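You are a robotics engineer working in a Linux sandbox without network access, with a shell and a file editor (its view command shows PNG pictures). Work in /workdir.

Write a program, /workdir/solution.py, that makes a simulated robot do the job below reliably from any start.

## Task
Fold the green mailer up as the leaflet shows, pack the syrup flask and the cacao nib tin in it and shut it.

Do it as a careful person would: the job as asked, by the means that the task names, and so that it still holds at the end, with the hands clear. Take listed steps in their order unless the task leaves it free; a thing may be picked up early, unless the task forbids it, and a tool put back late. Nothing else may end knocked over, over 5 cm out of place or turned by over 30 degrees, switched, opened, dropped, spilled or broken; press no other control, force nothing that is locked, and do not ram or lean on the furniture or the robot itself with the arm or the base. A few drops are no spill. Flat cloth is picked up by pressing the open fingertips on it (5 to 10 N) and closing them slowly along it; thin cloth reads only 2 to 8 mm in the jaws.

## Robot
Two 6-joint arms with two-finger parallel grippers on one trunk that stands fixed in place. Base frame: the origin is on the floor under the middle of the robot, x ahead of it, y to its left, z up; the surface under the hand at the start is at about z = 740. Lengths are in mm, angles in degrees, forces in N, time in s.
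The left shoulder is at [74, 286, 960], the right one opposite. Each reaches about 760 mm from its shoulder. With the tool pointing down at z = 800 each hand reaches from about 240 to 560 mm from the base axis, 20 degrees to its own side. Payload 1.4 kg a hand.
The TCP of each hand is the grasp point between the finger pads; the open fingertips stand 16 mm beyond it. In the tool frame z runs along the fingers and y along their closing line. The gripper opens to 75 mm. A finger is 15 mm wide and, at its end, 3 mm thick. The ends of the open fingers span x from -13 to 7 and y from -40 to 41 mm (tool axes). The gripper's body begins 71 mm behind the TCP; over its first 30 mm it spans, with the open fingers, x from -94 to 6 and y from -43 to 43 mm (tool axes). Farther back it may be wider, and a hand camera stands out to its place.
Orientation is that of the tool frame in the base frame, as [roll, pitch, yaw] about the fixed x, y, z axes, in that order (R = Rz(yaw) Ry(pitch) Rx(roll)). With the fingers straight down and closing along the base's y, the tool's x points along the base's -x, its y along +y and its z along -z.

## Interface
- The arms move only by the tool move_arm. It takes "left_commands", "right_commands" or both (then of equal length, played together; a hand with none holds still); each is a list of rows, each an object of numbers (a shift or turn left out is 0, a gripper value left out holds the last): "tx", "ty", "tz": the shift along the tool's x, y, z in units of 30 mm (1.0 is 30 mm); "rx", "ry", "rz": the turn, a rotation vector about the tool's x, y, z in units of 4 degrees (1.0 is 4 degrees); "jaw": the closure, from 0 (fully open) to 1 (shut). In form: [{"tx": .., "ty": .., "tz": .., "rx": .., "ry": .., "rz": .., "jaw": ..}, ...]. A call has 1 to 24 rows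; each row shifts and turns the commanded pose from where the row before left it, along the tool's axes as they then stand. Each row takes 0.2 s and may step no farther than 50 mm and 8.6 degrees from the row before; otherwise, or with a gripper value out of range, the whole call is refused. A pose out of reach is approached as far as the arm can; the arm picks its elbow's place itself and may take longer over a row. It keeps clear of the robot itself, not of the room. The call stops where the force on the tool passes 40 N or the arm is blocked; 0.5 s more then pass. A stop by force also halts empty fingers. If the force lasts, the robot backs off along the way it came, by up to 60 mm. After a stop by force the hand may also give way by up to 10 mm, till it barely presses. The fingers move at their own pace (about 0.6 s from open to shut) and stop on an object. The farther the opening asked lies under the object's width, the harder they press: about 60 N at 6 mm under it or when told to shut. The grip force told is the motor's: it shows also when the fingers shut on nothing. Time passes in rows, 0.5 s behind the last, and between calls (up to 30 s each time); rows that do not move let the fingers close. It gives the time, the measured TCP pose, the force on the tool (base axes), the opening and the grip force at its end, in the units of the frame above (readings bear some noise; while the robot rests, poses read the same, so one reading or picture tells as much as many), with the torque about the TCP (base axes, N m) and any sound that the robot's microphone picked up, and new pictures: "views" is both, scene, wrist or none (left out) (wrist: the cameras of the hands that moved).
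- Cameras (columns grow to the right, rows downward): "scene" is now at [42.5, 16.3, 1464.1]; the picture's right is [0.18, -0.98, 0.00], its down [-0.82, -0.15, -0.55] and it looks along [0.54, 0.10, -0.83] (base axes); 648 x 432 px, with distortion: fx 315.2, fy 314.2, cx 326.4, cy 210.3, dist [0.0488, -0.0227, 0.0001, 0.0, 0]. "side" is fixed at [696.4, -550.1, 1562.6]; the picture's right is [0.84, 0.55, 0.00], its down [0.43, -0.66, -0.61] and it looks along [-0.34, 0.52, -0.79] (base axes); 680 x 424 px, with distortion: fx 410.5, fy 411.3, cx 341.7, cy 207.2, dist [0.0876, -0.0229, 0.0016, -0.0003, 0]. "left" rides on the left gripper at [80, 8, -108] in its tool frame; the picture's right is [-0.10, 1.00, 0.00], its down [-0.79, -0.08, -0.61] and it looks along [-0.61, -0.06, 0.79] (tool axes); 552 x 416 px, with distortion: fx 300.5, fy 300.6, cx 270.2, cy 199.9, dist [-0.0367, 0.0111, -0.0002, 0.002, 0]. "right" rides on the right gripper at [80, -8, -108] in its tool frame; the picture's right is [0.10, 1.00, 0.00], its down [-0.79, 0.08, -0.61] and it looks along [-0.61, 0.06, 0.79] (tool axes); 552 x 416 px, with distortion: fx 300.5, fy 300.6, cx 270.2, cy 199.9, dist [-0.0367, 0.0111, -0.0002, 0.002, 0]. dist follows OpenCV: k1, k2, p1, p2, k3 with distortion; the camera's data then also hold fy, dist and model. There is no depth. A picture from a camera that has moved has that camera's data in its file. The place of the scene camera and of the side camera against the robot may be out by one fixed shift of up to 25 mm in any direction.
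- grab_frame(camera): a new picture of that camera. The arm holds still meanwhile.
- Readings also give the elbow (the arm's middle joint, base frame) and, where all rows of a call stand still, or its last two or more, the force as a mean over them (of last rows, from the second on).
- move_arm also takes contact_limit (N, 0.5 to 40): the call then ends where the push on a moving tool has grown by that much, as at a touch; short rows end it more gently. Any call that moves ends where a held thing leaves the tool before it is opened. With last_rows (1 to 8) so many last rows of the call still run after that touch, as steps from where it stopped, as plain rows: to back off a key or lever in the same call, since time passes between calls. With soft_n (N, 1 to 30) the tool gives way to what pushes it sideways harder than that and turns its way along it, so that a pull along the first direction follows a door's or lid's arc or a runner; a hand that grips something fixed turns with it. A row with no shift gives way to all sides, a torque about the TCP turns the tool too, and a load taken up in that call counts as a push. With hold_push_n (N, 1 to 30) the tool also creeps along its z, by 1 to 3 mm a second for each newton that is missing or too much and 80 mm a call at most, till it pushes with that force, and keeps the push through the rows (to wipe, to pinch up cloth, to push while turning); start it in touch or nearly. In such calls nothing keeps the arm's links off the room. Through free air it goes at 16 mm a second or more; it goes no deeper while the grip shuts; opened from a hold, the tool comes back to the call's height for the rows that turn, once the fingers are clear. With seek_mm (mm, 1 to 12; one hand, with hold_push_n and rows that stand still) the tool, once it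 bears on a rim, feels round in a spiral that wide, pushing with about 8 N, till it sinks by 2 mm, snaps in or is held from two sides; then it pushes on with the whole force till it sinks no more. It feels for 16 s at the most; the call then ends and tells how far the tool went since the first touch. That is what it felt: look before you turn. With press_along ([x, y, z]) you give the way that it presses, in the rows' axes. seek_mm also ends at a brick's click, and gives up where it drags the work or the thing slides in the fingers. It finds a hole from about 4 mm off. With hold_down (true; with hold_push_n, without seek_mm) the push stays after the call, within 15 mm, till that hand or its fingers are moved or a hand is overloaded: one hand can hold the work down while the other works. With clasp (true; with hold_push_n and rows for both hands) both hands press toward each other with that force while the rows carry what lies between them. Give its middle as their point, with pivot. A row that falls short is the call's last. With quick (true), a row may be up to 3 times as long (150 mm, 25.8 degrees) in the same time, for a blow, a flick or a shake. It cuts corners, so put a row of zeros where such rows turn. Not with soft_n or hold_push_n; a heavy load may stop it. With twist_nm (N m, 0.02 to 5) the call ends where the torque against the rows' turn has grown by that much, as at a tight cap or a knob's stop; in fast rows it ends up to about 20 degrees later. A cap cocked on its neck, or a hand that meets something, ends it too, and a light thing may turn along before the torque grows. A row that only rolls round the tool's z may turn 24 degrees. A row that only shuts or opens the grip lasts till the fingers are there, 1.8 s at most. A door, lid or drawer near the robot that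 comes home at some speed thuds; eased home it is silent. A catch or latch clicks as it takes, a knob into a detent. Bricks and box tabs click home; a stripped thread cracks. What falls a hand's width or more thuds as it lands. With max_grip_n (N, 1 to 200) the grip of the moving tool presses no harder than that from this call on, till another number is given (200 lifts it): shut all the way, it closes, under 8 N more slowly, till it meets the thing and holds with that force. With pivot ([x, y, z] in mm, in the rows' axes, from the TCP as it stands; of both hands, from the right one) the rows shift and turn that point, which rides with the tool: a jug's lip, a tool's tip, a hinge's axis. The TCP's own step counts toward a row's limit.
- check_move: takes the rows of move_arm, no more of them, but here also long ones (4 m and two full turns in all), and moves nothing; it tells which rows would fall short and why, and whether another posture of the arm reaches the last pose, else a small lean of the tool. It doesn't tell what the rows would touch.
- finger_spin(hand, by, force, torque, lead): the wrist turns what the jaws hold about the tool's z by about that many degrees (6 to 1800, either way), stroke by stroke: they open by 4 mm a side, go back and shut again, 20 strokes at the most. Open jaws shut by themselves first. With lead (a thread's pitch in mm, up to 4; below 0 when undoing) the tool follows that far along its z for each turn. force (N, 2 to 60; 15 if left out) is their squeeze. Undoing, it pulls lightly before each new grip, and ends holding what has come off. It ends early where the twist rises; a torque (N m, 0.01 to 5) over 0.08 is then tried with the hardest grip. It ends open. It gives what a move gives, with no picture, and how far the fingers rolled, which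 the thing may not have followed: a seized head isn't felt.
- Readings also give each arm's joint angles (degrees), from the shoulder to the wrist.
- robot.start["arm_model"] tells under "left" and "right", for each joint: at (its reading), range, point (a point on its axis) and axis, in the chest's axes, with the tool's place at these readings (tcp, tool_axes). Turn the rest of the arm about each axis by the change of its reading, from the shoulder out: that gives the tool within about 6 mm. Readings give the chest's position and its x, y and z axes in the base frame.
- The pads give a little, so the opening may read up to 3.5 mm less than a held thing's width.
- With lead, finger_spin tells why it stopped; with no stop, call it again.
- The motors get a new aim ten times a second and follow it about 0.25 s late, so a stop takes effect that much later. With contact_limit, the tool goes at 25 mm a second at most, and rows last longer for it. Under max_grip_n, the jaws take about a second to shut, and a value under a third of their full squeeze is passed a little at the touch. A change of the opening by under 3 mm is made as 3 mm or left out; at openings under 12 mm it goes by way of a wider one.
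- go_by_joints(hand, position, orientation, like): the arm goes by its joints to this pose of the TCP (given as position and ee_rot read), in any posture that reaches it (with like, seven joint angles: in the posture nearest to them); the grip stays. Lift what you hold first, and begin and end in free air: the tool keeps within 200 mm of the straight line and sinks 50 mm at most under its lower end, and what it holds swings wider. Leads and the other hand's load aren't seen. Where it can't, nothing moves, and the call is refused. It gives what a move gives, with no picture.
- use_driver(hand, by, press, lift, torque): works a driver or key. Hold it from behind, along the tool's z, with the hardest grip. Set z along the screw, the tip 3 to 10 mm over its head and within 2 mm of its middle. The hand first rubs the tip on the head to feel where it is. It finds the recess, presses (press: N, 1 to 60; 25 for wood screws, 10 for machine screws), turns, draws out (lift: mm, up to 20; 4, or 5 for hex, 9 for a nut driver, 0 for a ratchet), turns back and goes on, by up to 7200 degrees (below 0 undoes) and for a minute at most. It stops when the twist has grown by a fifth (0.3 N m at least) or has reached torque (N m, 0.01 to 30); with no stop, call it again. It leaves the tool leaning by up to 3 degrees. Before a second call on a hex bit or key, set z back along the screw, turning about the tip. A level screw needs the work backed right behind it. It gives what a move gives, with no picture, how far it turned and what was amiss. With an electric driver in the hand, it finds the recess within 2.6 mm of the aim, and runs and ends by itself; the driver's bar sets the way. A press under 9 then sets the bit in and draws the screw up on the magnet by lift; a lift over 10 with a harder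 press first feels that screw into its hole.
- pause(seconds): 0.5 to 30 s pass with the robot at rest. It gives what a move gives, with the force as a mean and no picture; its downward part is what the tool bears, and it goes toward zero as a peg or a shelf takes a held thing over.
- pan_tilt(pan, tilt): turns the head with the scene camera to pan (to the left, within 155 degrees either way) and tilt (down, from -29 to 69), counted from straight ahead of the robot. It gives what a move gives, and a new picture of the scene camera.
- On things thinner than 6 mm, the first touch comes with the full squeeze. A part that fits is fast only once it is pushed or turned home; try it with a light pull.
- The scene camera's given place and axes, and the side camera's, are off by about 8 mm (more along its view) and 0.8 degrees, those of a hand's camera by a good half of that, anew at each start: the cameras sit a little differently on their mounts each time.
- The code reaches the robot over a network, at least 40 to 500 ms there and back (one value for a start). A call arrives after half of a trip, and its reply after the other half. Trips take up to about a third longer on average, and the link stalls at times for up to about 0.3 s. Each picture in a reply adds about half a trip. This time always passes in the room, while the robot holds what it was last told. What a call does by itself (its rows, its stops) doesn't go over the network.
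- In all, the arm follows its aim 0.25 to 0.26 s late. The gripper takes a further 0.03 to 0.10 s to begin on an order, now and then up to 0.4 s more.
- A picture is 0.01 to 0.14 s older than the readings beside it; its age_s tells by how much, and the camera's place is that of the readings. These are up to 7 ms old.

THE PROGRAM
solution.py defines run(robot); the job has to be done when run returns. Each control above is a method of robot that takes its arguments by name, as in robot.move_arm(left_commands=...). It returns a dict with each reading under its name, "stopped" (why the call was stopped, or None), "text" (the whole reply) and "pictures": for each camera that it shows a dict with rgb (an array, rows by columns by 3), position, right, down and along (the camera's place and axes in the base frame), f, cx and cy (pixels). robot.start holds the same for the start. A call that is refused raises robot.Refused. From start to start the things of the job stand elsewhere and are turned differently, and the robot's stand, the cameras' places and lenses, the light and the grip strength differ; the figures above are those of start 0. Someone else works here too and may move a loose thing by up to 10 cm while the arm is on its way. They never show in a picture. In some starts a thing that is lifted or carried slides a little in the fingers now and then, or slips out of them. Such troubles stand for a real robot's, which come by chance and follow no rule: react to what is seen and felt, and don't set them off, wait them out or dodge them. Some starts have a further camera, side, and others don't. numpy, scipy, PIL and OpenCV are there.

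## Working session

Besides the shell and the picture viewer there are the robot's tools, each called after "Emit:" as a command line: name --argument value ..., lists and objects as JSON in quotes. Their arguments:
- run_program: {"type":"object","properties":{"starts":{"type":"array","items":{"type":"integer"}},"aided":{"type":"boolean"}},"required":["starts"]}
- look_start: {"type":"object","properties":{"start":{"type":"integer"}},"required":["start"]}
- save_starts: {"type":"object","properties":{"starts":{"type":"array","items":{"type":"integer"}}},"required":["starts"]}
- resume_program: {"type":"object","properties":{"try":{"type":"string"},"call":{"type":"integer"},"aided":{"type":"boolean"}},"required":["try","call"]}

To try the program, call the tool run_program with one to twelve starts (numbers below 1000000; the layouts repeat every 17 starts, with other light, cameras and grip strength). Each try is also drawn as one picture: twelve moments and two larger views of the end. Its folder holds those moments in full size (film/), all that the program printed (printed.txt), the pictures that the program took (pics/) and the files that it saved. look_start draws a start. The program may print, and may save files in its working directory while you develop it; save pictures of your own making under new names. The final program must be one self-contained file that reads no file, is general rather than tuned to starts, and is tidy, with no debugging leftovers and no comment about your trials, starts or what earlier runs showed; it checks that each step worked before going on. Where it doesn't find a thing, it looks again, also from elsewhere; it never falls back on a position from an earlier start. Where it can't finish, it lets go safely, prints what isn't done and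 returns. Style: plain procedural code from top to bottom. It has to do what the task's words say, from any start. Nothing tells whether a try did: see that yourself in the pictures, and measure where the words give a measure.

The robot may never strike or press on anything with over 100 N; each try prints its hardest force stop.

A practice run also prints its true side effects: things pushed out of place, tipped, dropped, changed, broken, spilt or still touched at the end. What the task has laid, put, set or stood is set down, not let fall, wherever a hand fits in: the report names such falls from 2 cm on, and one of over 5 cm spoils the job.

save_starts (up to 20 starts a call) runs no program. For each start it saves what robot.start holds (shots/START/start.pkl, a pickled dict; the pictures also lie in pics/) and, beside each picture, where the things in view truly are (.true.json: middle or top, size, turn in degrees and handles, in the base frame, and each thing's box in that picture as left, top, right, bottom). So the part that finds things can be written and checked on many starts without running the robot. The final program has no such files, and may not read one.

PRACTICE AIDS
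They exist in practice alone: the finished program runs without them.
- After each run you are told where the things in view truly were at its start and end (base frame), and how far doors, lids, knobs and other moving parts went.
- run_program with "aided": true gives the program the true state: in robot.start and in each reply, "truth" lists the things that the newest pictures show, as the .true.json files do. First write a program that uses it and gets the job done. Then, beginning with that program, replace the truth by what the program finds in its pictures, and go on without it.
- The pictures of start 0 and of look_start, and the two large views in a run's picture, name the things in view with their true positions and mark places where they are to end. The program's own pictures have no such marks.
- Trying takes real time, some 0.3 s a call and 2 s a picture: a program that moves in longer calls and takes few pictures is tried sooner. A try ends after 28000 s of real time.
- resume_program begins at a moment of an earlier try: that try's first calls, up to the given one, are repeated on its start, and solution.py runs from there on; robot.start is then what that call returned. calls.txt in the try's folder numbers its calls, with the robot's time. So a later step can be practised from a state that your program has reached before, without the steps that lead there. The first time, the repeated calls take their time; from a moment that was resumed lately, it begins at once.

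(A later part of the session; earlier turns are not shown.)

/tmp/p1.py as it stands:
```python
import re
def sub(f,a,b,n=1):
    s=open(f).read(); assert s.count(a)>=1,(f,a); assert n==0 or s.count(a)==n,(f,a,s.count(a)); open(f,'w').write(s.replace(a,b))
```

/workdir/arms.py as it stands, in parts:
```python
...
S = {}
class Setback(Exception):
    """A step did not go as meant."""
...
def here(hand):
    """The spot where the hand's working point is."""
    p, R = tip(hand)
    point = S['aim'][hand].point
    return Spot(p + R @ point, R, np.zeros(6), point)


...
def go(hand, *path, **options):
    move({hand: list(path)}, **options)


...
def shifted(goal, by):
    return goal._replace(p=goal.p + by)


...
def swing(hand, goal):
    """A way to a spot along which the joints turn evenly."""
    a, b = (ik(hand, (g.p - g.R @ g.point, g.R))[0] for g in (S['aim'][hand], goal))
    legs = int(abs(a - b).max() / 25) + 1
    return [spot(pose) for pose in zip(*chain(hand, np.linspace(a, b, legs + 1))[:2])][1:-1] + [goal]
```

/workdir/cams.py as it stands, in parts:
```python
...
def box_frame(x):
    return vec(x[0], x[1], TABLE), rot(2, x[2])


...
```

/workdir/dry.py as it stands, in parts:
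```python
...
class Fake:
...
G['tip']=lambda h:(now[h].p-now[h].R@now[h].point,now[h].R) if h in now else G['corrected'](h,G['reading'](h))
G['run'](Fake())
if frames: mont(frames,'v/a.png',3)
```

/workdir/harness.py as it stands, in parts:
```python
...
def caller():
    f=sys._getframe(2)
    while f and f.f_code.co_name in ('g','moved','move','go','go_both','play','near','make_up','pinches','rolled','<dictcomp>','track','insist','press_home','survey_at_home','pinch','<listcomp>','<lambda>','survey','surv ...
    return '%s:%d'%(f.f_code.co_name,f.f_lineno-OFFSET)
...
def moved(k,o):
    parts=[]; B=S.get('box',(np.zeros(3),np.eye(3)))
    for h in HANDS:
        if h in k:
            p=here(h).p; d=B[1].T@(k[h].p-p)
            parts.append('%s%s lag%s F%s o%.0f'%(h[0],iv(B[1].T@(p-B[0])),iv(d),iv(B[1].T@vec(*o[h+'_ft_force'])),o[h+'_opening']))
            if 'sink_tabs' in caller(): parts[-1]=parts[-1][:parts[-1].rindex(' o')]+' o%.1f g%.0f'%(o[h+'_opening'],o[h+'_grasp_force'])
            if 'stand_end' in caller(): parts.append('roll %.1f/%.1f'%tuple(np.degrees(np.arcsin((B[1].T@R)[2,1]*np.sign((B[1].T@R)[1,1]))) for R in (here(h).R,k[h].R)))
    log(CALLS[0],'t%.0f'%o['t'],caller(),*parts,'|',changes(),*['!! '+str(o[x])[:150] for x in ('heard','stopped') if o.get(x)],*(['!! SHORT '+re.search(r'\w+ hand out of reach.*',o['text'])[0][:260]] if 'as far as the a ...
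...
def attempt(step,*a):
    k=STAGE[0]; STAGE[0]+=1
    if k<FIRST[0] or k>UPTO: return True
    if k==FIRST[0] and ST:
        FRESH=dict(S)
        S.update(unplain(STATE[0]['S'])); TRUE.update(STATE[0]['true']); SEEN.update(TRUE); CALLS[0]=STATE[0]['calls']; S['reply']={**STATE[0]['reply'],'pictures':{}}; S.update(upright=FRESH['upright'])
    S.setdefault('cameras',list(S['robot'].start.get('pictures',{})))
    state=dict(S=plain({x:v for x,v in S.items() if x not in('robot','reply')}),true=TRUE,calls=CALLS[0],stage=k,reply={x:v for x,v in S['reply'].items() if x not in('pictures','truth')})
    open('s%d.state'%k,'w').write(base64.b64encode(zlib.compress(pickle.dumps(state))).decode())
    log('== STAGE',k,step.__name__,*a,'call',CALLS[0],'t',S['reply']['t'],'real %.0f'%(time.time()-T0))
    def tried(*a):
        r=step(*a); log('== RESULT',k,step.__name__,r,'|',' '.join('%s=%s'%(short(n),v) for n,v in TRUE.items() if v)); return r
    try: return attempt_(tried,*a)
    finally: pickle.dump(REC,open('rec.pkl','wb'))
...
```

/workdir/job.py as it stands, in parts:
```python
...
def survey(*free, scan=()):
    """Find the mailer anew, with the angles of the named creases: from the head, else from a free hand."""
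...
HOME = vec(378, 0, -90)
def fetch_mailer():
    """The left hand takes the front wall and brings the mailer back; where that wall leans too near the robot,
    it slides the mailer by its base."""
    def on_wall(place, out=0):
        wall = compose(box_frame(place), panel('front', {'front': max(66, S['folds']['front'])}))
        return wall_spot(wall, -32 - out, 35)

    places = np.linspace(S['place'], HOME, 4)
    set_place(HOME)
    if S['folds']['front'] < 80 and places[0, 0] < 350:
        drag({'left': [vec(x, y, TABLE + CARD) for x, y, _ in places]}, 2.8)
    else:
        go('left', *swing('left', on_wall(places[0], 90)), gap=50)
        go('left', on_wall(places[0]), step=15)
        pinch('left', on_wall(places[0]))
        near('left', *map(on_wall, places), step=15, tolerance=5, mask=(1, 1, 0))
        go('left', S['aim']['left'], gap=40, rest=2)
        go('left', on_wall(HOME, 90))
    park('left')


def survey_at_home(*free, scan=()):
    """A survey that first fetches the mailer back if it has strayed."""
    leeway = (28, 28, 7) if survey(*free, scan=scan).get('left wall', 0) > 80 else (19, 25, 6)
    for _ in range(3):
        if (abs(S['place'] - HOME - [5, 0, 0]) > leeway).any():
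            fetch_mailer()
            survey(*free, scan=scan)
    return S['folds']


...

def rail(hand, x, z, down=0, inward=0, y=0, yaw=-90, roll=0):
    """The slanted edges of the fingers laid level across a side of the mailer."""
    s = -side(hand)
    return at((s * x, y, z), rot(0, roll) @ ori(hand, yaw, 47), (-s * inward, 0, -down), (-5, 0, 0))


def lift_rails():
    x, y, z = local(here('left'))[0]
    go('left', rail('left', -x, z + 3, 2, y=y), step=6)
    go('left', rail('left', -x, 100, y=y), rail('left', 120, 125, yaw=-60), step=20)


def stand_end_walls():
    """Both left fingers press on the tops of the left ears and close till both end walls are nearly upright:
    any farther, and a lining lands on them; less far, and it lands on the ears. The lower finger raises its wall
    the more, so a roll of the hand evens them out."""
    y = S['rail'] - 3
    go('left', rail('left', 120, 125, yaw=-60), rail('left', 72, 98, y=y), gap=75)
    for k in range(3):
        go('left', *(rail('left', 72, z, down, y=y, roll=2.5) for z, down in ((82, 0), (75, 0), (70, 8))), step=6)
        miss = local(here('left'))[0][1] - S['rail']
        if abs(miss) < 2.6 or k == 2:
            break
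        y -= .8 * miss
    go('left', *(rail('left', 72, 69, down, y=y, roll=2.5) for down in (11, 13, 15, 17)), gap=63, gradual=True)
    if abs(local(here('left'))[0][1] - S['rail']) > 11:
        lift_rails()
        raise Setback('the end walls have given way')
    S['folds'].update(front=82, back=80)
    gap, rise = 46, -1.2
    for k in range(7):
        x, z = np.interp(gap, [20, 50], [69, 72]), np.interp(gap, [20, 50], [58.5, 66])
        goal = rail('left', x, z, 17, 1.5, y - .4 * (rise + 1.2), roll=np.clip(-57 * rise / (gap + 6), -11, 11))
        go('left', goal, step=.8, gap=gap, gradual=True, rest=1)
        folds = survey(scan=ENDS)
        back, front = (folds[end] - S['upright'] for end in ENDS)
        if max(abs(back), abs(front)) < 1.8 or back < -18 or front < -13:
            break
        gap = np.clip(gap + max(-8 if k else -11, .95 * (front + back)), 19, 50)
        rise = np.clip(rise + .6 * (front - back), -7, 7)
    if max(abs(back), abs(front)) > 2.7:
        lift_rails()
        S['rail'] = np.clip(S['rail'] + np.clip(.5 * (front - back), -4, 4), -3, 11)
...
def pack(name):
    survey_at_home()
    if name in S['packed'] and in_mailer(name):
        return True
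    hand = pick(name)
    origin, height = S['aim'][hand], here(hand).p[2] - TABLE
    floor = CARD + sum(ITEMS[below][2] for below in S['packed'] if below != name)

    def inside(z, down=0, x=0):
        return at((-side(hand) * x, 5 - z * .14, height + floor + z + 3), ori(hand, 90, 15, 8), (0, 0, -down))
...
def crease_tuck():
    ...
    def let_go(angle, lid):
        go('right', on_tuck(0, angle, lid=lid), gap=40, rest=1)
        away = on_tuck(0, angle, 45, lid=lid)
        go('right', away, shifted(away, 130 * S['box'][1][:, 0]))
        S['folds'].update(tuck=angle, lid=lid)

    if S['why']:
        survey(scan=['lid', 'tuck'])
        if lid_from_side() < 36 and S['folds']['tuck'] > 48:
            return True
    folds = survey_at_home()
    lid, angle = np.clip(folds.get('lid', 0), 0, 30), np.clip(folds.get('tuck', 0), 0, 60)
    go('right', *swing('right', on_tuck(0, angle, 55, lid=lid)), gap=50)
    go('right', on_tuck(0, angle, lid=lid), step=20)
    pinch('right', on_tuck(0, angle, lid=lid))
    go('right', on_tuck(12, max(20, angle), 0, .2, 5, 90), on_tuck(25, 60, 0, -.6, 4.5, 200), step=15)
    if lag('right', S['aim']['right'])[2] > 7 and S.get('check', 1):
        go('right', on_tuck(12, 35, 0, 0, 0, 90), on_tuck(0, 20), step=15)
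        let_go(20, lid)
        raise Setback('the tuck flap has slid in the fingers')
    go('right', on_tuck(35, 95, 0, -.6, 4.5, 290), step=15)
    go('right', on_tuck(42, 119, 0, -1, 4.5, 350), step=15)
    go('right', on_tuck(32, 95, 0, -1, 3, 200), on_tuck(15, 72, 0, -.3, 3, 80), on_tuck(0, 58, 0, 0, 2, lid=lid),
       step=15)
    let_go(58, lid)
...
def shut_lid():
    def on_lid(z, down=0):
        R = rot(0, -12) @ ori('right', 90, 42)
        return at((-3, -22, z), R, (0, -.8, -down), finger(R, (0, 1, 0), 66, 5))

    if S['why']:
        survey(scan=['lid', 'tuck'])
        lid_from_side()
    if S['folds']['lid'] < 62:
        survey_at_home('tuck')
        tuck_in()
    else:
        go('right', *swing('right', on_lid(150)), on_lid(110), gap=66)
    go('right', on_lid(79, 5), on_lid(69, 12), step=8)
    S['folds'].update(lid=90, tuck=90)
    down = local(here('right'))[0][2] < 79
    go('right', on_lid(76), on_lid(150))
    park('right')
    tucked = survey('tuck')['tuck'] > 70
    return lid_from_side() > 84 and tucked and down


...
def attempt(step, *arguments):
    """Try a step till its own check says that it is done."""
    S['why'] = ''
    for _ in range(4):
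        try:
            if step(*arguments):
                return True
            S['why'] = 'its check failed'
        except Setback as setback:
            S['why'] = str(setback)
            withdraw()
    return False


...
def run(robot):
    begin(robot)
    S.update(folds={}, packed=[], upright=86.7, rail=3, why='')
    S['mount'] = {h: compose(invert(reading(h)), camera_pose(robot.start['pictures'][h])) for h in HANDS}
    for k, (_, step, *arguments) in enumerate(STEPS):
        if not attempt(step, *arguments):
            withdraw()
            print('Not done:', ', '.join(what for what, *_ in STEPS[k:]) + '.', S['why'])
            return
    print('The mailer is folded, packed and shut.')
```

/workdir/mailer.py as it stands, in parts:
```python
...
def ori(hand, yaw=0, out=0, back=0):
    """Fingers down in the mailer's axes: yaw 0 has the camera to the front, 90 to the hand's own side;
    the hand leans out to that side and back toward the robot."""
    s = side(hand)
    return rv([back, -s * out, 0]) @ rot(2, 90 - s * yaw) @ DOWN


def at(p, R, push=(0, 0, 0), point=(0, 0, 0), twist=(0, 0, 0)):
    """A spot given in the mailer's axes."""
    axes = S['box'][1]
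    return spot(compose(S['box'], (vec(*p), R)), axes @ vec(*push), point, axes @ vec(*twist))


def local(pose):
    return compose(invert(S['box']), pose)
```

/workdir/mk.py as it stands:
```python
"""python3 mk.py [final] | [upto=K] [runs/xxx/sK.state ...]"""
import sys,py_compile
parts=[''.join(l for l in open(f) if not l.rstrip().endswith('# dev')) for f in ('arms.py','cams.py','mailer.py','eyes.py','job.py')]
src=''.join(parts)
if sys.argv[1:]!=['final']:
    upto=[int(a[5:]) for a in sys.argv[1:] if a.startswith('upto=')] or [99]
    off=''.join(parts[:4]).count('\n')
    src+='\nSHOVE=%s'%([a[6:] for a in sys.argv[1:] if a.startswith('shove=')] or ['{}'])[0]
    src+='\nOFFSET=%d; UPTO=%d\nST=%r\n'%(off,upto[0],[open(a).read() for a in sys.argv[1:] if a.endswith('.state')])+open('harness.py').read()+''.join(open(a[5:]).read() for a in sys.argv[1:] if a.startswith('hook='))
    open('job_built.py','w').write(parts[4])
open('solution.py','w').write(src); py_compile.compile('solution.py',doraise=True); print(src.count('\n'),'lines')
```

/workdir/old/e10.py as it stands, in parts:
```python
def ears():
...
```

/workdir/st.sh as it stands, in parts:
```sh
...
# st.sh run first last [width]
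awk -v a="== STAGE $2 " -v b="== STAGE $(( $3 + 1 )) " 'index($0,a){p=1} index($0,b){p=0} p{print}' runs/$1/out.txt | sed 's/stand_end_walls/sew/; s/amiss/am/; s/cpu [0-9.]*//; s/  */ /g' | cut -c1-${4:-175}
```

```bash
cd /workdir; cat > /tmp/e1.py <<'EOF'
exec(open('/tmp/p1.py').read())
s=open('job.py').read()
a=s.index('def stand_end_walls():'); b=s.index("    S['folds'].update(front=82, back=80)")
s=s[:a]+'''def bear_on_ears():
    """Lay both left fingers on the tops of the left ears and press harder bit by bit; gives the y aimed at.
    Where one finger bears the more, its wall rises and the other gives way."""
    def on_ears(z, down=0):
        return rail('left', 72, z, down, y=y, roll=2.5 + S['roll'])

    y = S['rail'] - 3
    go('left', rail('left', 120, 125, yaw=-60), rail('left', 72, 98, y=y), gap=75)
    for k in range(3):
        go('left', on_ears(82), on_ears(75), on_ears(70, 8), step=6)
        touch = local(here('left'))[0][1]
        if abs(touch - S['rail']) < 2.6 or k == 2:
            break
        y -= .8 * (touch - S['rail'])
    for down in (11, 14, 17):
        go('left', on_ears(70, down), rest=1)
        drift = local(here('left'))[0][1] - touch - 1
        if abs(drift) > 5:
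            lift_rails()
            S['roll'] -= 1.7 * np.sign(drift)
            raise Setback('an end wall has given way')
    return y


def stand_end_walls():
    """On the ears, the fingers close till both end walls are nearly upright: any farther, and a lining lands on
    them; less far, and it lands on the ears. A roll of the hand evens the two walls out."""
    y = bear_on_ears()
'''+s[b:]
open('job.py','w').write(s)
sub('job.py',"""        goal = rail('left', x, z, 17, 1.5, y - .4 * (rise + 1.2), roll=np.clip(-57 * rise / (gap + 6), -11, 11))
        go('left', goal, step=.8, gap=gap, gradual=True, rest=1)
""","""        roll = np.clip(S['roll'] - 57 * rise / (gap + 6), -11, 11)
        go('left', rail('left', x, z, 17, 1.5, y - .4 * (rise + 1.2), roll=roll), step=.8, gap=gap, gradual=True, rest=1)
""")
sub('job.py',"rail=3, why=''","rail=3, roll=0, why=''")
sub('job.py'," and S.get('check', 1)","")
sub('harness.py',"S.update(upright=FRESH['upright'])","S.update(upright=FRESH['upright'],roll=0)")
sub('harness.py',"if 'stand_end' in caller():","if 'stand_end' in caller() or 'bear_on' in caller():")
EOF
python3 /tmp/e1.py
for P in "(335,0,-90)" "(345,0,-90)" "(420,0,-90)" "(380,50,-90)" "(380,-50,-90)" "(380,0,-105)" "(380,0,-75)" "(350,35,-100)" "(350,-35,-80)" "(350,35,-80)" "(350,-35,-100)"; do echo "#### $P"; sed -i 's/^def survey_at_home(\*free, scan=()):/def survey_at_home(*free, scan=()):/' job.py; NOFETCH=1 P="$P" python3 - <<'EOF' 2>&1 | grep -E 'ik |plate|cmd|==|Error' | cut -c1-170
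import sys,os
sys.argv=['dry.py','15','13:14']
src=open('dry.py').read().replace("G['run'](Fake())","G['survey_at_home']=survey\nG['run'](Fake())")
exec(src)
EOF
done
```

```text
#### (335,0,-90)
9 t18 let_go 845 r 6 | ik 5 r [ 32 -57 169  -5  92 -75] 5
== 13 crease_tuck True t18 calls 9 [335.   0. -90.]
== 14 shut_lid True t53 calls 25 [335.   0. -90.]
#### (345,0,-90)
9 t18 let_go 845 r 6 | ik 6 r [ 29 -53 168  -9  90 -76] 5
== 13 crease_tuck True t18 calls 9 [345.   0. -90.]
== 14 shut_lid True t53 calls 25 [345.   0. -90.]
#### (420,0,-90)
2 t5 crease_tuck 855 r 4 | ik 9 r [ 27  44  43  76  65 -59] 3
3 t7 crease_tuck 856 r 4 | ik 9 r [ 27  44  43  76  65 -59] 0 | boxr -0.4 f+1.1 tuck 0
== 13 crease_tuck True t18 calls 9 [420.   0. -90.]
10 t22 tuck_in 884 r 15 | ik 9 r [ 21  50  44  70  33 -50] 14
== 14 shut_lid True t53 calls 25 [420.   0. -90.]
#### (380,50,-90)
== 13 crease_tuck True t18 calls 9 [380.  50. -90.]
== 14 shut_lid True t53 calls 25 [380.  50. -90.]
#### (380,-50,-90)
9 t18 let_go 845 r 6 | ik 8 r [  4 -43 166 -14  66 -85] 5
== 13 crease_tuck True t18 calls 9 [380. -50. -90.]
== 14 shut_lid True t52 calls 25 [380. -50. -90.]
#### (380,0,-105)
9 t18 let_go 845 r 6 | ik 9 r [ 53 -42 165 -11 125 -61] 5
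== 13 crease_tuck True t18 calls 9 [ 380.    0. -105.]
== 14 shut_lid True t53 calls 25 [ 380.    0. -105.]
#### (380,0,-75)
2 t6 crease_tuck 855 r 4 | ik 6 r [ 30  43  44  81  62 -72] 3
3 t8 crease_tuck 856 r 4 | ik 6 r [ 30  43  44  81  62 -72] 0 | boxr -0.4 f-1.1 tuck 0
== 13 crease_tuck True t19 calls 9 [380.   0. -75.]
10 t23 tuck_in 884 r 15 | ik -15 r [ 25  66  13 103  32 -71] 14
11 t25 tuck_in 886 r 7 | ik -14 r [ 25  65  15 102  32 -71] 0
12 t26 tuck_in 888 r 3 | ik 1 r [ 25  64  36  86  34 -73] 2
13 t28 tuck_in 891 r 3 | ik 3 r [ 25  61  41  85  34 -72] 0
== 14 shut_lid True t53 calls 25 [380.   0. -75.]
#### (350,35,-100)
== 13 crease_tuck True t18 calls 9 [ 350.   35. -100.]
== 14 shut_lid True t53 calls 25 [ 350.   35. -100.]
#### (350,-35,-80)
== 13 crease_tuck True t18 calls 9 [350. -35. -80.]
== 14 shut_lid True t52 calls 25 [350. -35. -80.]
#### (350,35,-80)
== 13 crease_tuck True t18 calls 9 [350.  35. -80.]
== 14 shut_lid True t53 calls 25 [350.  35. -80.]
#### (350,-35,-100)
6 t12 crease_tuck 863 r 3 | ik 8 r [ 38  37 146 -80 109 -82] 2 | boxr -52.2 body tuck 2
9 t18 let_go 845 r 6 | ik 5 r [ 39 -68 169   6 108 -69] 5
== 13 crease_tuck True t18 calls 9 [ 350.  -35. -100.]
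== 14 shut_lid True t53 calls 25 [ 350.  -35. -100.]
```

```bash
cd /workdir; for d in runs/05[012]_start*; do echo "${d#runs/} $(awk '/^== STAGE/{s=$3} s>=12 && /SURVEY/{ if(!(s in seen)){seen[s]=1; match($0,/\([-0-9 ]*\)/); printf "%s%s ", s, substr($0,RSTART,RLENGTH)} } s>=10 && /fetch_mailer/{ if(!(s in f)){f[s]=1; printf "FETCH%s ", s}} s==13 && /SURVEY/ && /tuck/{match($0,/tuck [0-9]*\/[0-9]*/); t=substr($0,RSTART,RLENGTH)} END{printf "%s", t}' $d/out.txt)"; done; for P in "(411,28,-83)" "(411,-28,-83)" "(400,28,-85)" "(400,0,-83)" "(340,-40,-100)" "(340,40,-100)"; do echo "#### $P";  P="$P" python3 - <<'EOF' 2>&1 | grep -E 'ik |plate|cmd|Error' | cut -c1-170
import sys,os
sys.argv=['dry.py','15','13:14']
src=open('dry.py').read().replace("G['run'](Fake())","G['survey_at_home']=survey\nG['run'](Fake())")
exec(src)
EOF
done
```

```text
050_start102 12(356 5 -86) 13(396 2 -92) 14(396 1 -91) tuck 63/60
050_start129 12(382 -2 -86) 13(398 -2 -87) 14(405 0 -86) tuck 61/59
050_start137 12(380 2 -88) 13(392 5 -93) 14(385 7 -93) tuck 59/60
050_start140 12(377 -4 -89) 13(399 0 -88) 14(400 -1 -87) tuck 60/61
050_start142 12(373 -2 -88) 13(396 0 -89) 14(391 -3 -88) tuck 59/61
050_start143 12(375 4 -91) 13(396 2 -93) 14(395 2 -92) tuck 58/60
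050_start144 12(378 3 -87) 13(391 4 -93) 14(386 3 -93) tuck 60/60
050_start148 12(372 2 -88) 13(390 -1 -89) 14(385 -4 -89) tuck 59/61
050_start149 FETCH11 12(378 -3 -90) 13(397 -3 -88) 14(396 -1 -88) tuck 59/60
050_start150 12(378 0 -90) 13(400 2 -92) 14(388 1 -92) tuck 60/61
050_start151 
050_start152 12(370 11 -87) 13(390 0 -90) 14(390 0 -89) tuck 57/60
051_start102 
051_start149 12(379 0 -89) 13(396 -1 -89) 14(401 1 -89) tuck 61/58
051_start151 
051_start171 12(390 2 -89) 13(393 -3 -88) 14(387 -3 -89) tuck 58/60
051_start172 12(385 5 -87) 13(393 -1 -90) 14(391 -2 -90) tuck 56/60
051_start173 12(380 -3 -88) 13(393 -3 -89) 14(387 -1 -89) tuck 59/60
051_start174 12(379 6 -87) 13(397 -1 -88) 14(406 1 -88) tuck 58/61
051_start175 12(386 5 -87) 13(395 -1 -90) 14(394 0 -90) tuck 60/61
051_start176 12(381 5 -88) 13(396 0 -91) 14(393 -1 -90) tuck 59/60
051_start181 12(374 2 -89) 13(388 -2 -90) 14(383 -4 -89) tuck 58/60
051_start184 12(383 7 -88) 13(397 -3 -90) 14(389 -6 -89) tuck 59/61
051_start186 12(390 5 -91) 13(392 0 -90) 14(395 1 -90) tuck 61/58
052_start102 12(374 1 -88) 13(394 -1 -89) 14(389 -3 -88) tuck 58/60
052_start151 12(381 -5 -88) 13(393 -2 -87) FETCH13 tuck 98/46
052_start177 12(380 -1 -89) 13(396 -2 -90) 14(387 -2 -90) tuck 59/60
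052_start178 12(383 4 -88) 13(395 -1 -90) 14(397 0 -90) tuck 60/59
052_start179 12(379 -2 -90) 13(394 -1 -90) 14(397 -1 -89) tuck 58/58
052_start180 12(371 4 -88) 13(391 5 -91) 14(387 4 -91) tuck 58/60
052_start182 12(378 3 -89) 13(393 0 -90) 14(386 -2 -91) tuck 59/60
052_start183 12(379 7 -89) 13(389 -1 -89) 14(393 0 -89) tuck 59/58
052_start185 
052_start186 12(371 12 -87) 13(394 0 -90) 14(392 -2 -89) tuck 57/60
052_start187 12(383 2 -88) 13(399 0 -91) 14(394 -1 -91) tuck 60/60
052_start190 12(377 4 -89) 13(393 4 -92) 14(386 5 -92) tuck 58/60
#### (411,28,-83)
2 t5 crease_tuck 855 r 4 | ik 0 r [ 30  55  21  87  64 -63] 3
3 t7 crease_tuck 856 r 4 | ik 0 r [ 30  55  21  87  64 -63] 0 | boxr -0.4 f-1.1 tuck 0
4 t9 crease_tuck 857 r 7 | ik 2 r [ 30  52  29  81  66 -63] 0
10 t22 tuck_in 884 r 15 | ik -2 r [ 25  66  13  89  32 -56] 14
11 t24 tuck_in 886 r 7 | ik -2 r [ 25  66  13  89  32 -56] 0
12 t26 tuck_in 888 r 3 | ik 3 r [ 25  66  32  76  34 -57] 2
13 t27 tuck_in 891 r 3 | ik 6 r [ 25  63  38  73  33 -56] 0
#### (411,-28,-83)
2 t5 crease_tuck 855 r 4 | ik 8 r [ 24  43  45  80  63 -70] 3
3 t7 crease_tuck 856 r 4 | ik 8 r [ 24  43  45  80  63 -70] 0 | boxr -0.4 f-1.1 tuck 0
10 t22 tuck_in 884 r 15 | ik -5 r [ 19  59  26  92  32 -67] 14
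11 t24 tuck_in 886 r 7 | ik -4 r [ 19  59  29  91  32 -67] 0
12 t26 tuck_in 888 r 3 | ik 7 r [ 19  61  41  80  34 -68] 2
13 t27 tuck_in 891 r 3 | ik 9 r [ 19  59  46  79  34 -68] 0
#### (400,28,-85)
2 t5 crease_tuck 855 r 4 | ik 7 r [ 31  46  39  78  65 -60] 3
3 t7 crease_tuck 856 r 4 | ik 7 r [ 31  46  39  78  65 -60] 0 | boxr -0.4 f+1.1 tuck 0
4 t9 crease_tuck 857 r 7 | ik 9 r [ 31  45  43  74  66 -61] 0
10 t22 tuck_in 884 r 15 | ik 6 r [ 26  53  38  74  33 -52] 14
11 t24 tuck_in 886 r 7 | ik 7 r [ 26  53  39  73  33 -52] 0
#### (400,0,-83)
2 t5 crease_tuck 855 r 4 | ik 9 r [ 28  43  44  78  63 -65] 3
3 t7 crease_tuck 856 r 4 | ik 9 r [ 28  43  44  78  63 -65] 0 | boxr -0.4 f-1.1 tuck 0
10 t22 tuck_in 884 r 15 | ik 5 r [ 23  54  35  82  32 -60] 14
11 t24 tuck_in 886 r 7 | ik 5 r [ 23  54  37  82  32 -60] 0
#### (340,-40,-100)
6 t12 crease_tuck 863 r 3 | ik 5 r [ 39  37 149 -82 110 -82] 2 | boxr -52.2 body tuck 2
9 t18 let_go 845 r 6 | ik 5 r [ 41 -75 169  13 110 -69] 5
#### (340,40,-100)
24 t50 lid_from_side 825 l 20 | ik 9 l [  -3   23  102   66   46 -108] 19
```

```bash
cd /workdir; cat > /tmp/e2.py <<'EOF'
exec(open('/tmp/p1.py').read())
sub('job.py','''    places = np.linspace(S['place'], HOME, 4)
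''','''    def beside(place):
        return shifted(on_wall(place, 90), -170 * box_frame(place)[1][:, 0])

    places = np.linspace(S['place'], HOME, 4)
''')
sub('job.py',"""        go('left', *swing('left', on_wall(places[0], 90)), gap=50)
""","""        go('left', *swing('left', beside(places[0])), on_wall(places[0], 90), gap=50)
""")
sub('job.py',"""        go('left', on_wall(HOME, 90))
""","""        go('left', on_wall(HOME, 90), beside(HOME))
""")
sub('job.py','''def survey_at_home(*free, scan=()):
    """A survey that first fetches the mailer back if it has strayed."""
    leeway = (28, 28, 7) if survey(*free, scan=scan).get('left wall', 0) > 80 else (19, 25, 6)
    for _ in range(3):
        if (abs(S['place'] - HOME - [5, 0, 0]) > leeway).any():
''','''def strayed():
    """Whether the mailer has left the room in which the next steps are within reach, and can be fetched."""
    folds = S['folds']
    if folds.get('left wing', 0) > 80:
        return (abs(S['place'] - HOME + [2, 0, 4]) > (36, 45, 11)).any() and folds.get('lid', 0) < 15
    return (abs(S['place'] - HOME - [5, 0, 0]) > ((28, 28, 7) if folds.get('left wall', 0) > 80 else (19, 25, 6))).any()


def survey_at_home(*free, scan=()):
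    """A survey that first fetches the mailer back if it has strayed."""
    survey(*free, scan=scan)
    for _ in range(3):
        if strayed():
''')
sub('job.py',"S['folds']['tuck'] > 48:","S['folds']['tuck'] > 54:")
sub('job.py',"['tuck'] > 48\n","['tuck'] > 53\n")
sub('job.py',"survey_at_home('tuck')","survey_at_home()")
sub('job.py',"""    S['why'] = ''
    for _ in range(4):""","""    S['why'] = ''
    for _ in range(5):""")
EOF
python3 /tmp/e2.py; for P in "(330,50,-100)" "(420,-50,-80)"; do echo "### $P"; P="$P" python3 dry.py 15 13:13 | cut -c1-200; done;  for P in "(355,30,-98)" "(410,-30,-82)"; do echo "### $P"; P="$P" python3 dry.py 15 7:7 | grep fetch| cut -c1-200; P="$P" python3 dry.py 15 10:10 | grep fetch| cut -c1-200; done
```

```text
### (330,50,-100)
1 t6 fetch_mailer 364 l 24 | ik 8 l [  -6    6  121   61   56 -109] 17
4 t12 fetch_mailer 367 l 7 | boxl -7.1 f+1.2 front 5
10 t26 crease_tuck 867 r 4 | boxr -0.4 f+1.1 tuck 0
12 t30 crease_tuck 873 r 4 | boxr -20.3 body tuck 3
13 t31 crease_tuck 874 r 3 | boxr -52.2 body tuck 2
14 t34 crease_tuck 875 r 10 | boxr -0.4 f+1.1 tuck 9
16 t37 let_go 856 r 6 | ik 9 r [ 23 -38 166 -20  84 -78] 5
== 13 crease_tuck True t37 calls 16 [378.   0. -90.]
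The mailer is folded, packed and shut.
### (420,-50,-80)
2 t7 fetch_mailer 365 l 7 | boxl -8.9 f-1.2 front 6
4 t11 fetch_mailer 367 l 7 | boxl -7.0 f-1.2 front 4
10 t25 crease_tuck 867 r 4 | boxr -0.4 f+1.1 tuck 0
12 t29 crease_tuck 873 r 4 | boxr -20.3 body tuck 3
13 t30 crease_tuck 874 r 3 | boxr -52.2 body tuck 2
14 t33 crease_tuck 875 r 10 | boxr -0.4 f+1.1 tuck 9
16 t36 let_go 856 r 6 | ik 9 r [ 23 -38 166 -20  84 -78] 5
== 13 crease_tuck True t36 calls 16 [378.   0. -90.]
The mailer is folded, packed and shut.
### (355,30,-98)
1 t6 fetch_mailer 364 l 24 | ik 7 l [  -9  -21  152   36   49 -110] 19
3 t9 fetch_mailer 365 l 7 | boxl -4.5 f+1.2 left_front_ear 6
4 t11 fetch_mailer 366 l 4 | boxl -8.4 f+1.1 left_front_ear 0
5 t12 fetch_mailer 367 l 4 | boxl -8.4 f+1.1 left_front_ear 0
2 t7 fetch_mailer 365 l 7 | boxl -11.3 f+1.2 left_top 6
3 t9 fetch_mailer 366 l 4 | boxl -1.4 f+1.2 left_wall 0
4 t11 fetch_mailer 367 l 4 | boxl -8.1 f+1.2 front 1
### (410,-30,-82)
2 t7 fetch_mailer 365 l 7 | boxl -11.0 f-1.2 front 6
4 t11 fetch_mailer 367 l 7 | boxl -4.2 f-1.2 front 6
2 t7 fetch_mailer 365 l 7 | boxl -5.5 f-1.1 front 6
4 t11 fetch_mailer 367 l 7 | boxl -9.0 f-1.2 front 4
```

```bash
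cd /workdir; python3 - <<'EOF'
exec(open('/tmp/p1.py').read())
sub('job.py',"shifted(on_wall(place, 90), -170 * box_frame(place)[1][:, 0])","shifted(on_wall(place, 90), box_frame(place)[1] @ [-170, 0, 35])")
EOF
python3 dry.py 15 8:8 | cut -c1-160 | head -30; python3 mk.py upto=8 runs/052_start185/s8.state runs/051_start102/s8.state; sed -n '126,130p' runs/052_start185/calls.txt | cut -c1-150
```

```text
5 t13 draw_wall 492 l 6 | boxl -0.9 f-1.1 left_back_ear 5
6 t15 draw_wall 494 l 6 | boxl 1.7 f-1.1 left_back_ear 5
8 t19 draw_wall 491 l 3 | ik 8 l [ 13  19 136   8  44 109] 2
9 t20 draw_wall 492 l 5 | ik 8 l [ 13  20 136   6  44 109] 0 | boxl -0.7 f+1.1 left_front_ear 4
10 t22 draw_wall 494 l 4 | ik 9 l [ 13  28 136   2  49 108] 0 | boxl 1.7 f+1.1 left_front_ear 3
15 t34 bear_on_ears 520 l 9 | boxl -0.9 f+1.1 left_front_ear 8
16 t37 bear_on_ears 520 l 10 | boxl -1.0 f+1.1 left_front_ear 9
17 t38 bear_on_ears 526 l 2 | boxl -1.0 f+1.1 left_front_ear 0
18 t39 bear_on_ears 526 l 2 | boxl -1.0 f+1.1 left_front_ear 0
19 t40 bear_on_ears 526 l 2 | boxl -1.0 f+1.1 left_front_ear 0
20 t43 stand_end_walls 544 l 8 | boxl -0.2 f-1.1 left_back_ear 7
21 t44 stand_end_walls 544 l 3 | boxl -0.7 f-1.1 left_back_ear 2
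22 t46 roll_wall 638 r 6 | boxl -0.3 f-1.1 left_back_ear 5
23 t49 wrap 582 r 10 | boxl -0.3 f-1.1 left_back_ear 9
24 t50 wrap 584 r 3 | boxl -0.3 f-1.1 left_back_ear 2
25 t53 wrap 586 r 8 | boxl -0.3 f-1.1 left_back_ear 7 | boxr 3.6 f-1.1 right_wall 7
26 t55 wrap 591 r 8 | boxl -0.3 f-1.1 left_back_ear 7 | boxr 1.4 f-1.3 right_wall 7
27 t56 wrap 592 r 1 | boxl -0.3 f-1.1 left_back_ear 0 | boxr 1.4 f-1.3 right_wall 0
28 t58 wrap 595 r 6 | boxl -0.3 f-1.1 left_back_ear 5 | boxr -1.9 f+1.2 right_lining 5
29 t60 sink_tabs 612 r 7 | plate 10.9 cam  r 6 | boxl -0.3 f-1.1 left_back_ear 0 | boxr -1.9 f+1.2 right_lining 0
30 t62 sink_tabs 614 r 5 | plate 10.9 cam  r 0 | boxl -0.3 f-1.1 left_back_ear 0 | boxr -1.9 f+1.2 right_lining 0
31 t64 sink_tabs 614 r 5 | plate 10.9 cam  r 0 | boxl -0.3 f-1.1 left_back_ear 0 | boxr -1.9 f+1.2 right_lining 0
32 t66 sink_tabs 614 r 5 | plate 10.9 cam  r 0 | boxl -0.3 f-1.1 left_back_ear 0 | boxr -1.9 f+1.2 right_lining 0
33 t68 sink_tabs 615 r 5 | boxl -0.3 f-1.1 left_back_ear 0
34 t71 sink_tabs 616 r 11 | boxl -0.3 f-1.1 left_back_ear 0
35 t73 seat_wall 624 r 10 | boxl -0.3 f-1.1 left_back_ear 1
36 t77 seat_wall 625 r 14 | boxl -0.3 f-1.1 left_back_ear 1 | boxr 0.3 f-1.1 right_top 13
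37 t81 seat_wall 626 r 15 | boxl -0.3 f-1.1 left_back_ear 0 | boxr 1.1 f-1.1 right_top 0
38 t83 close_right_wall 672 l 8 | ik 6 l [ 15  33 127   4  47 111] 7 | boxl -2.3 f+1.1 left_front_ear 5
39 t86 close_right_wall 673 l 10 | ik 7 l [ 14  25 126  11  44 110] 1
1834 lines
126 295.6 s move_arm
127 298.2 s move_arm
128 298.3 s grab_frame
129 299.7 s grab_frame
130 305.1 s move_arm
```

Emit:
resume_program --try "052_start185" --call 128 --aided true

```text
start 185: the program ran to its end; ended at 541 s after 139 calls; force stops 0; side effects: none; picture: runs/058_start185/film.png
truly, at the start (base frame, mm): green mailer middle [365.0, 48.0, 741.0], turned -111.0 degrees; syrup flask middle [509.0, 366.0, 751.0], turned -3.0 degrees; green mailer inside top [369.0, 47.0, 743.0], turned -111.0 degrees; cacao nib tin middle [536.0, -238.0, 750.0], turned 80.0 degrees; green mailer right inner wall middle [293.0, -142.0, 741.0], turned to 0.0 degrees (shut 90.0, open 0.0); green mailer right wall top middle [307.0, -107.0, 741.0], turned to 0.0 degrees (shut 90.0, open 0.0); green mailer left front ear middle [322.0, 187.0, 741.0], turned to -0.0 degrees (shut 90.0, open 0.0); green mailer left inner wall middle [437.0, 238.0, 741.0], turned to 0.0 degrees (shut 90.0, open 0.0); green mailer right outer wall middle [320.0, -72.0, 741.0], turned to -0.0 degrees (shut 90.0, open 0.0); green mailer right back ear middle [408.0, -91.0, 741.0], turned to 0.0 degrees (shut 90.0, open 0.0); green mailer left wall top middle [424.0, 203.0, 741.0], turned to 0.0 degrees (shut 90.0, open 0.0); green mailer right lid wing middle [496.0, -117.0, 741.0], turned to 0.0 degrees (shut 90.0, open 0.0); green mailer left outer wall middle [411.0, 168.0, 741.0], turned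 to -0.0 degrees (shut 90.0, open 0.0)
truly, at the end (base frame, mm): green mailer middle [389.0, 11.0, 741.0], turned -87.0 degrees; syrup flask middle [509.0, 366.0, 751.0], turned -3.0 degrees; green mailer inside top [393.0, 12.0, 743.0], turned -87.0 degrees; cacao nib tin middle [459.0, -408.0, 750.0], turned 58.0 degrees; green mailer right inner wall middle [397.0, -139.0, 835.0], turned to -1.3 degrees (shut 90.0, open 0.0); green mailer left inner wall middle [378.0, 214.0, 742.0], turned to -0.0 degrees (shut 90.0, open 0.0); green mailer right wall top middle [396.0, -119.0, 804.0], turned to -1.3 degrees (shut 90.0, open 0.0); green mailer left wall top middle [380.0, 177.0, 742.0], turned to 0.1 degrees (shut 90.0, open 0.0); green mailer left front ear middle [339.0, 101.0, 781.0], turned to 84.6 degrees (shut 90.0, open 0.0); green mailer left outer wall middle [382.0, 139.0, 742.0], turned to 0.5 degrees (shut 90.0, open 0.0); green mailer right front ear middle [349.0, -82.0, 781.0], turned to 86.9 degrees (shut 90.0, open 0.0); green mailer right outer wall middle [395.0, -100.0, 771.0], turned to 59.3 degrees (shut 90.0, open 0.0); green mailer left back ear middle [440.0, 108.0, 783.0], turned to 81.0 degrees (shut 90.0, open 0.0); green mailer left lid wing middle [514.0, 126.0, 840.0], turned to -0.0 degrees (shut 90.0, open 0.0); green mailer right back ear middle [450.0, -77.0, 783.0], turned to 86.5 degrees (shut 90.0, open 0.0); green mailer right lid wing middle [526.0, -89.0, 840.0], turned to 0.0 degrees (shut 90.0, open 0.0)
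truly, parts that move: green mailer right inner wall turns from 90 (shut) to 0 (open) degrees: 0 at the start, -2.1 to 8.7 on the way, -1.3 at the end; green mailer right wall top turns from 90 (shut) to 0 (open) degrees: 0 at the start, -2.5 to 8.2 on the way, -1.3 at the end; green mailer left front ear turns from 90 (shut) to 0 (open) degrees: -0 at the start, -1.5 to 166 on the way, 84.6 at the end; green mailer left inner wall turns from 90 (shut) to 0 (open) degrees: 0 at the start, 0 to 0 on the way, -0 at the end; green mailer right outer wall turns from 90 (shut) to 0 (open) degrees: -0 at the start, -0 to 121 on the way, 59.3 at the end; green mailer right back ear turns from 90 (shut) to 0 (open) degrees: 0 at the start, -0.1 to 164.1 on the way, 86.5 at the end; green mailer left wall top turns from 90 (shut) to 0 (open) degrees: 0 at the start, 0 to 0.1 on the way, 0.1 at the end; green mailer right lid wing turns from 90 (shut) to 0 (open) degrees: 0 at the start, 0 to 0 on the way, 0 at the end
Not done: rolling the right wall over, rolling the left wall over, packing the flask, packing the tin, folding the wings, folding the tuck flap, shutting the lid. an end wall has given way
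```

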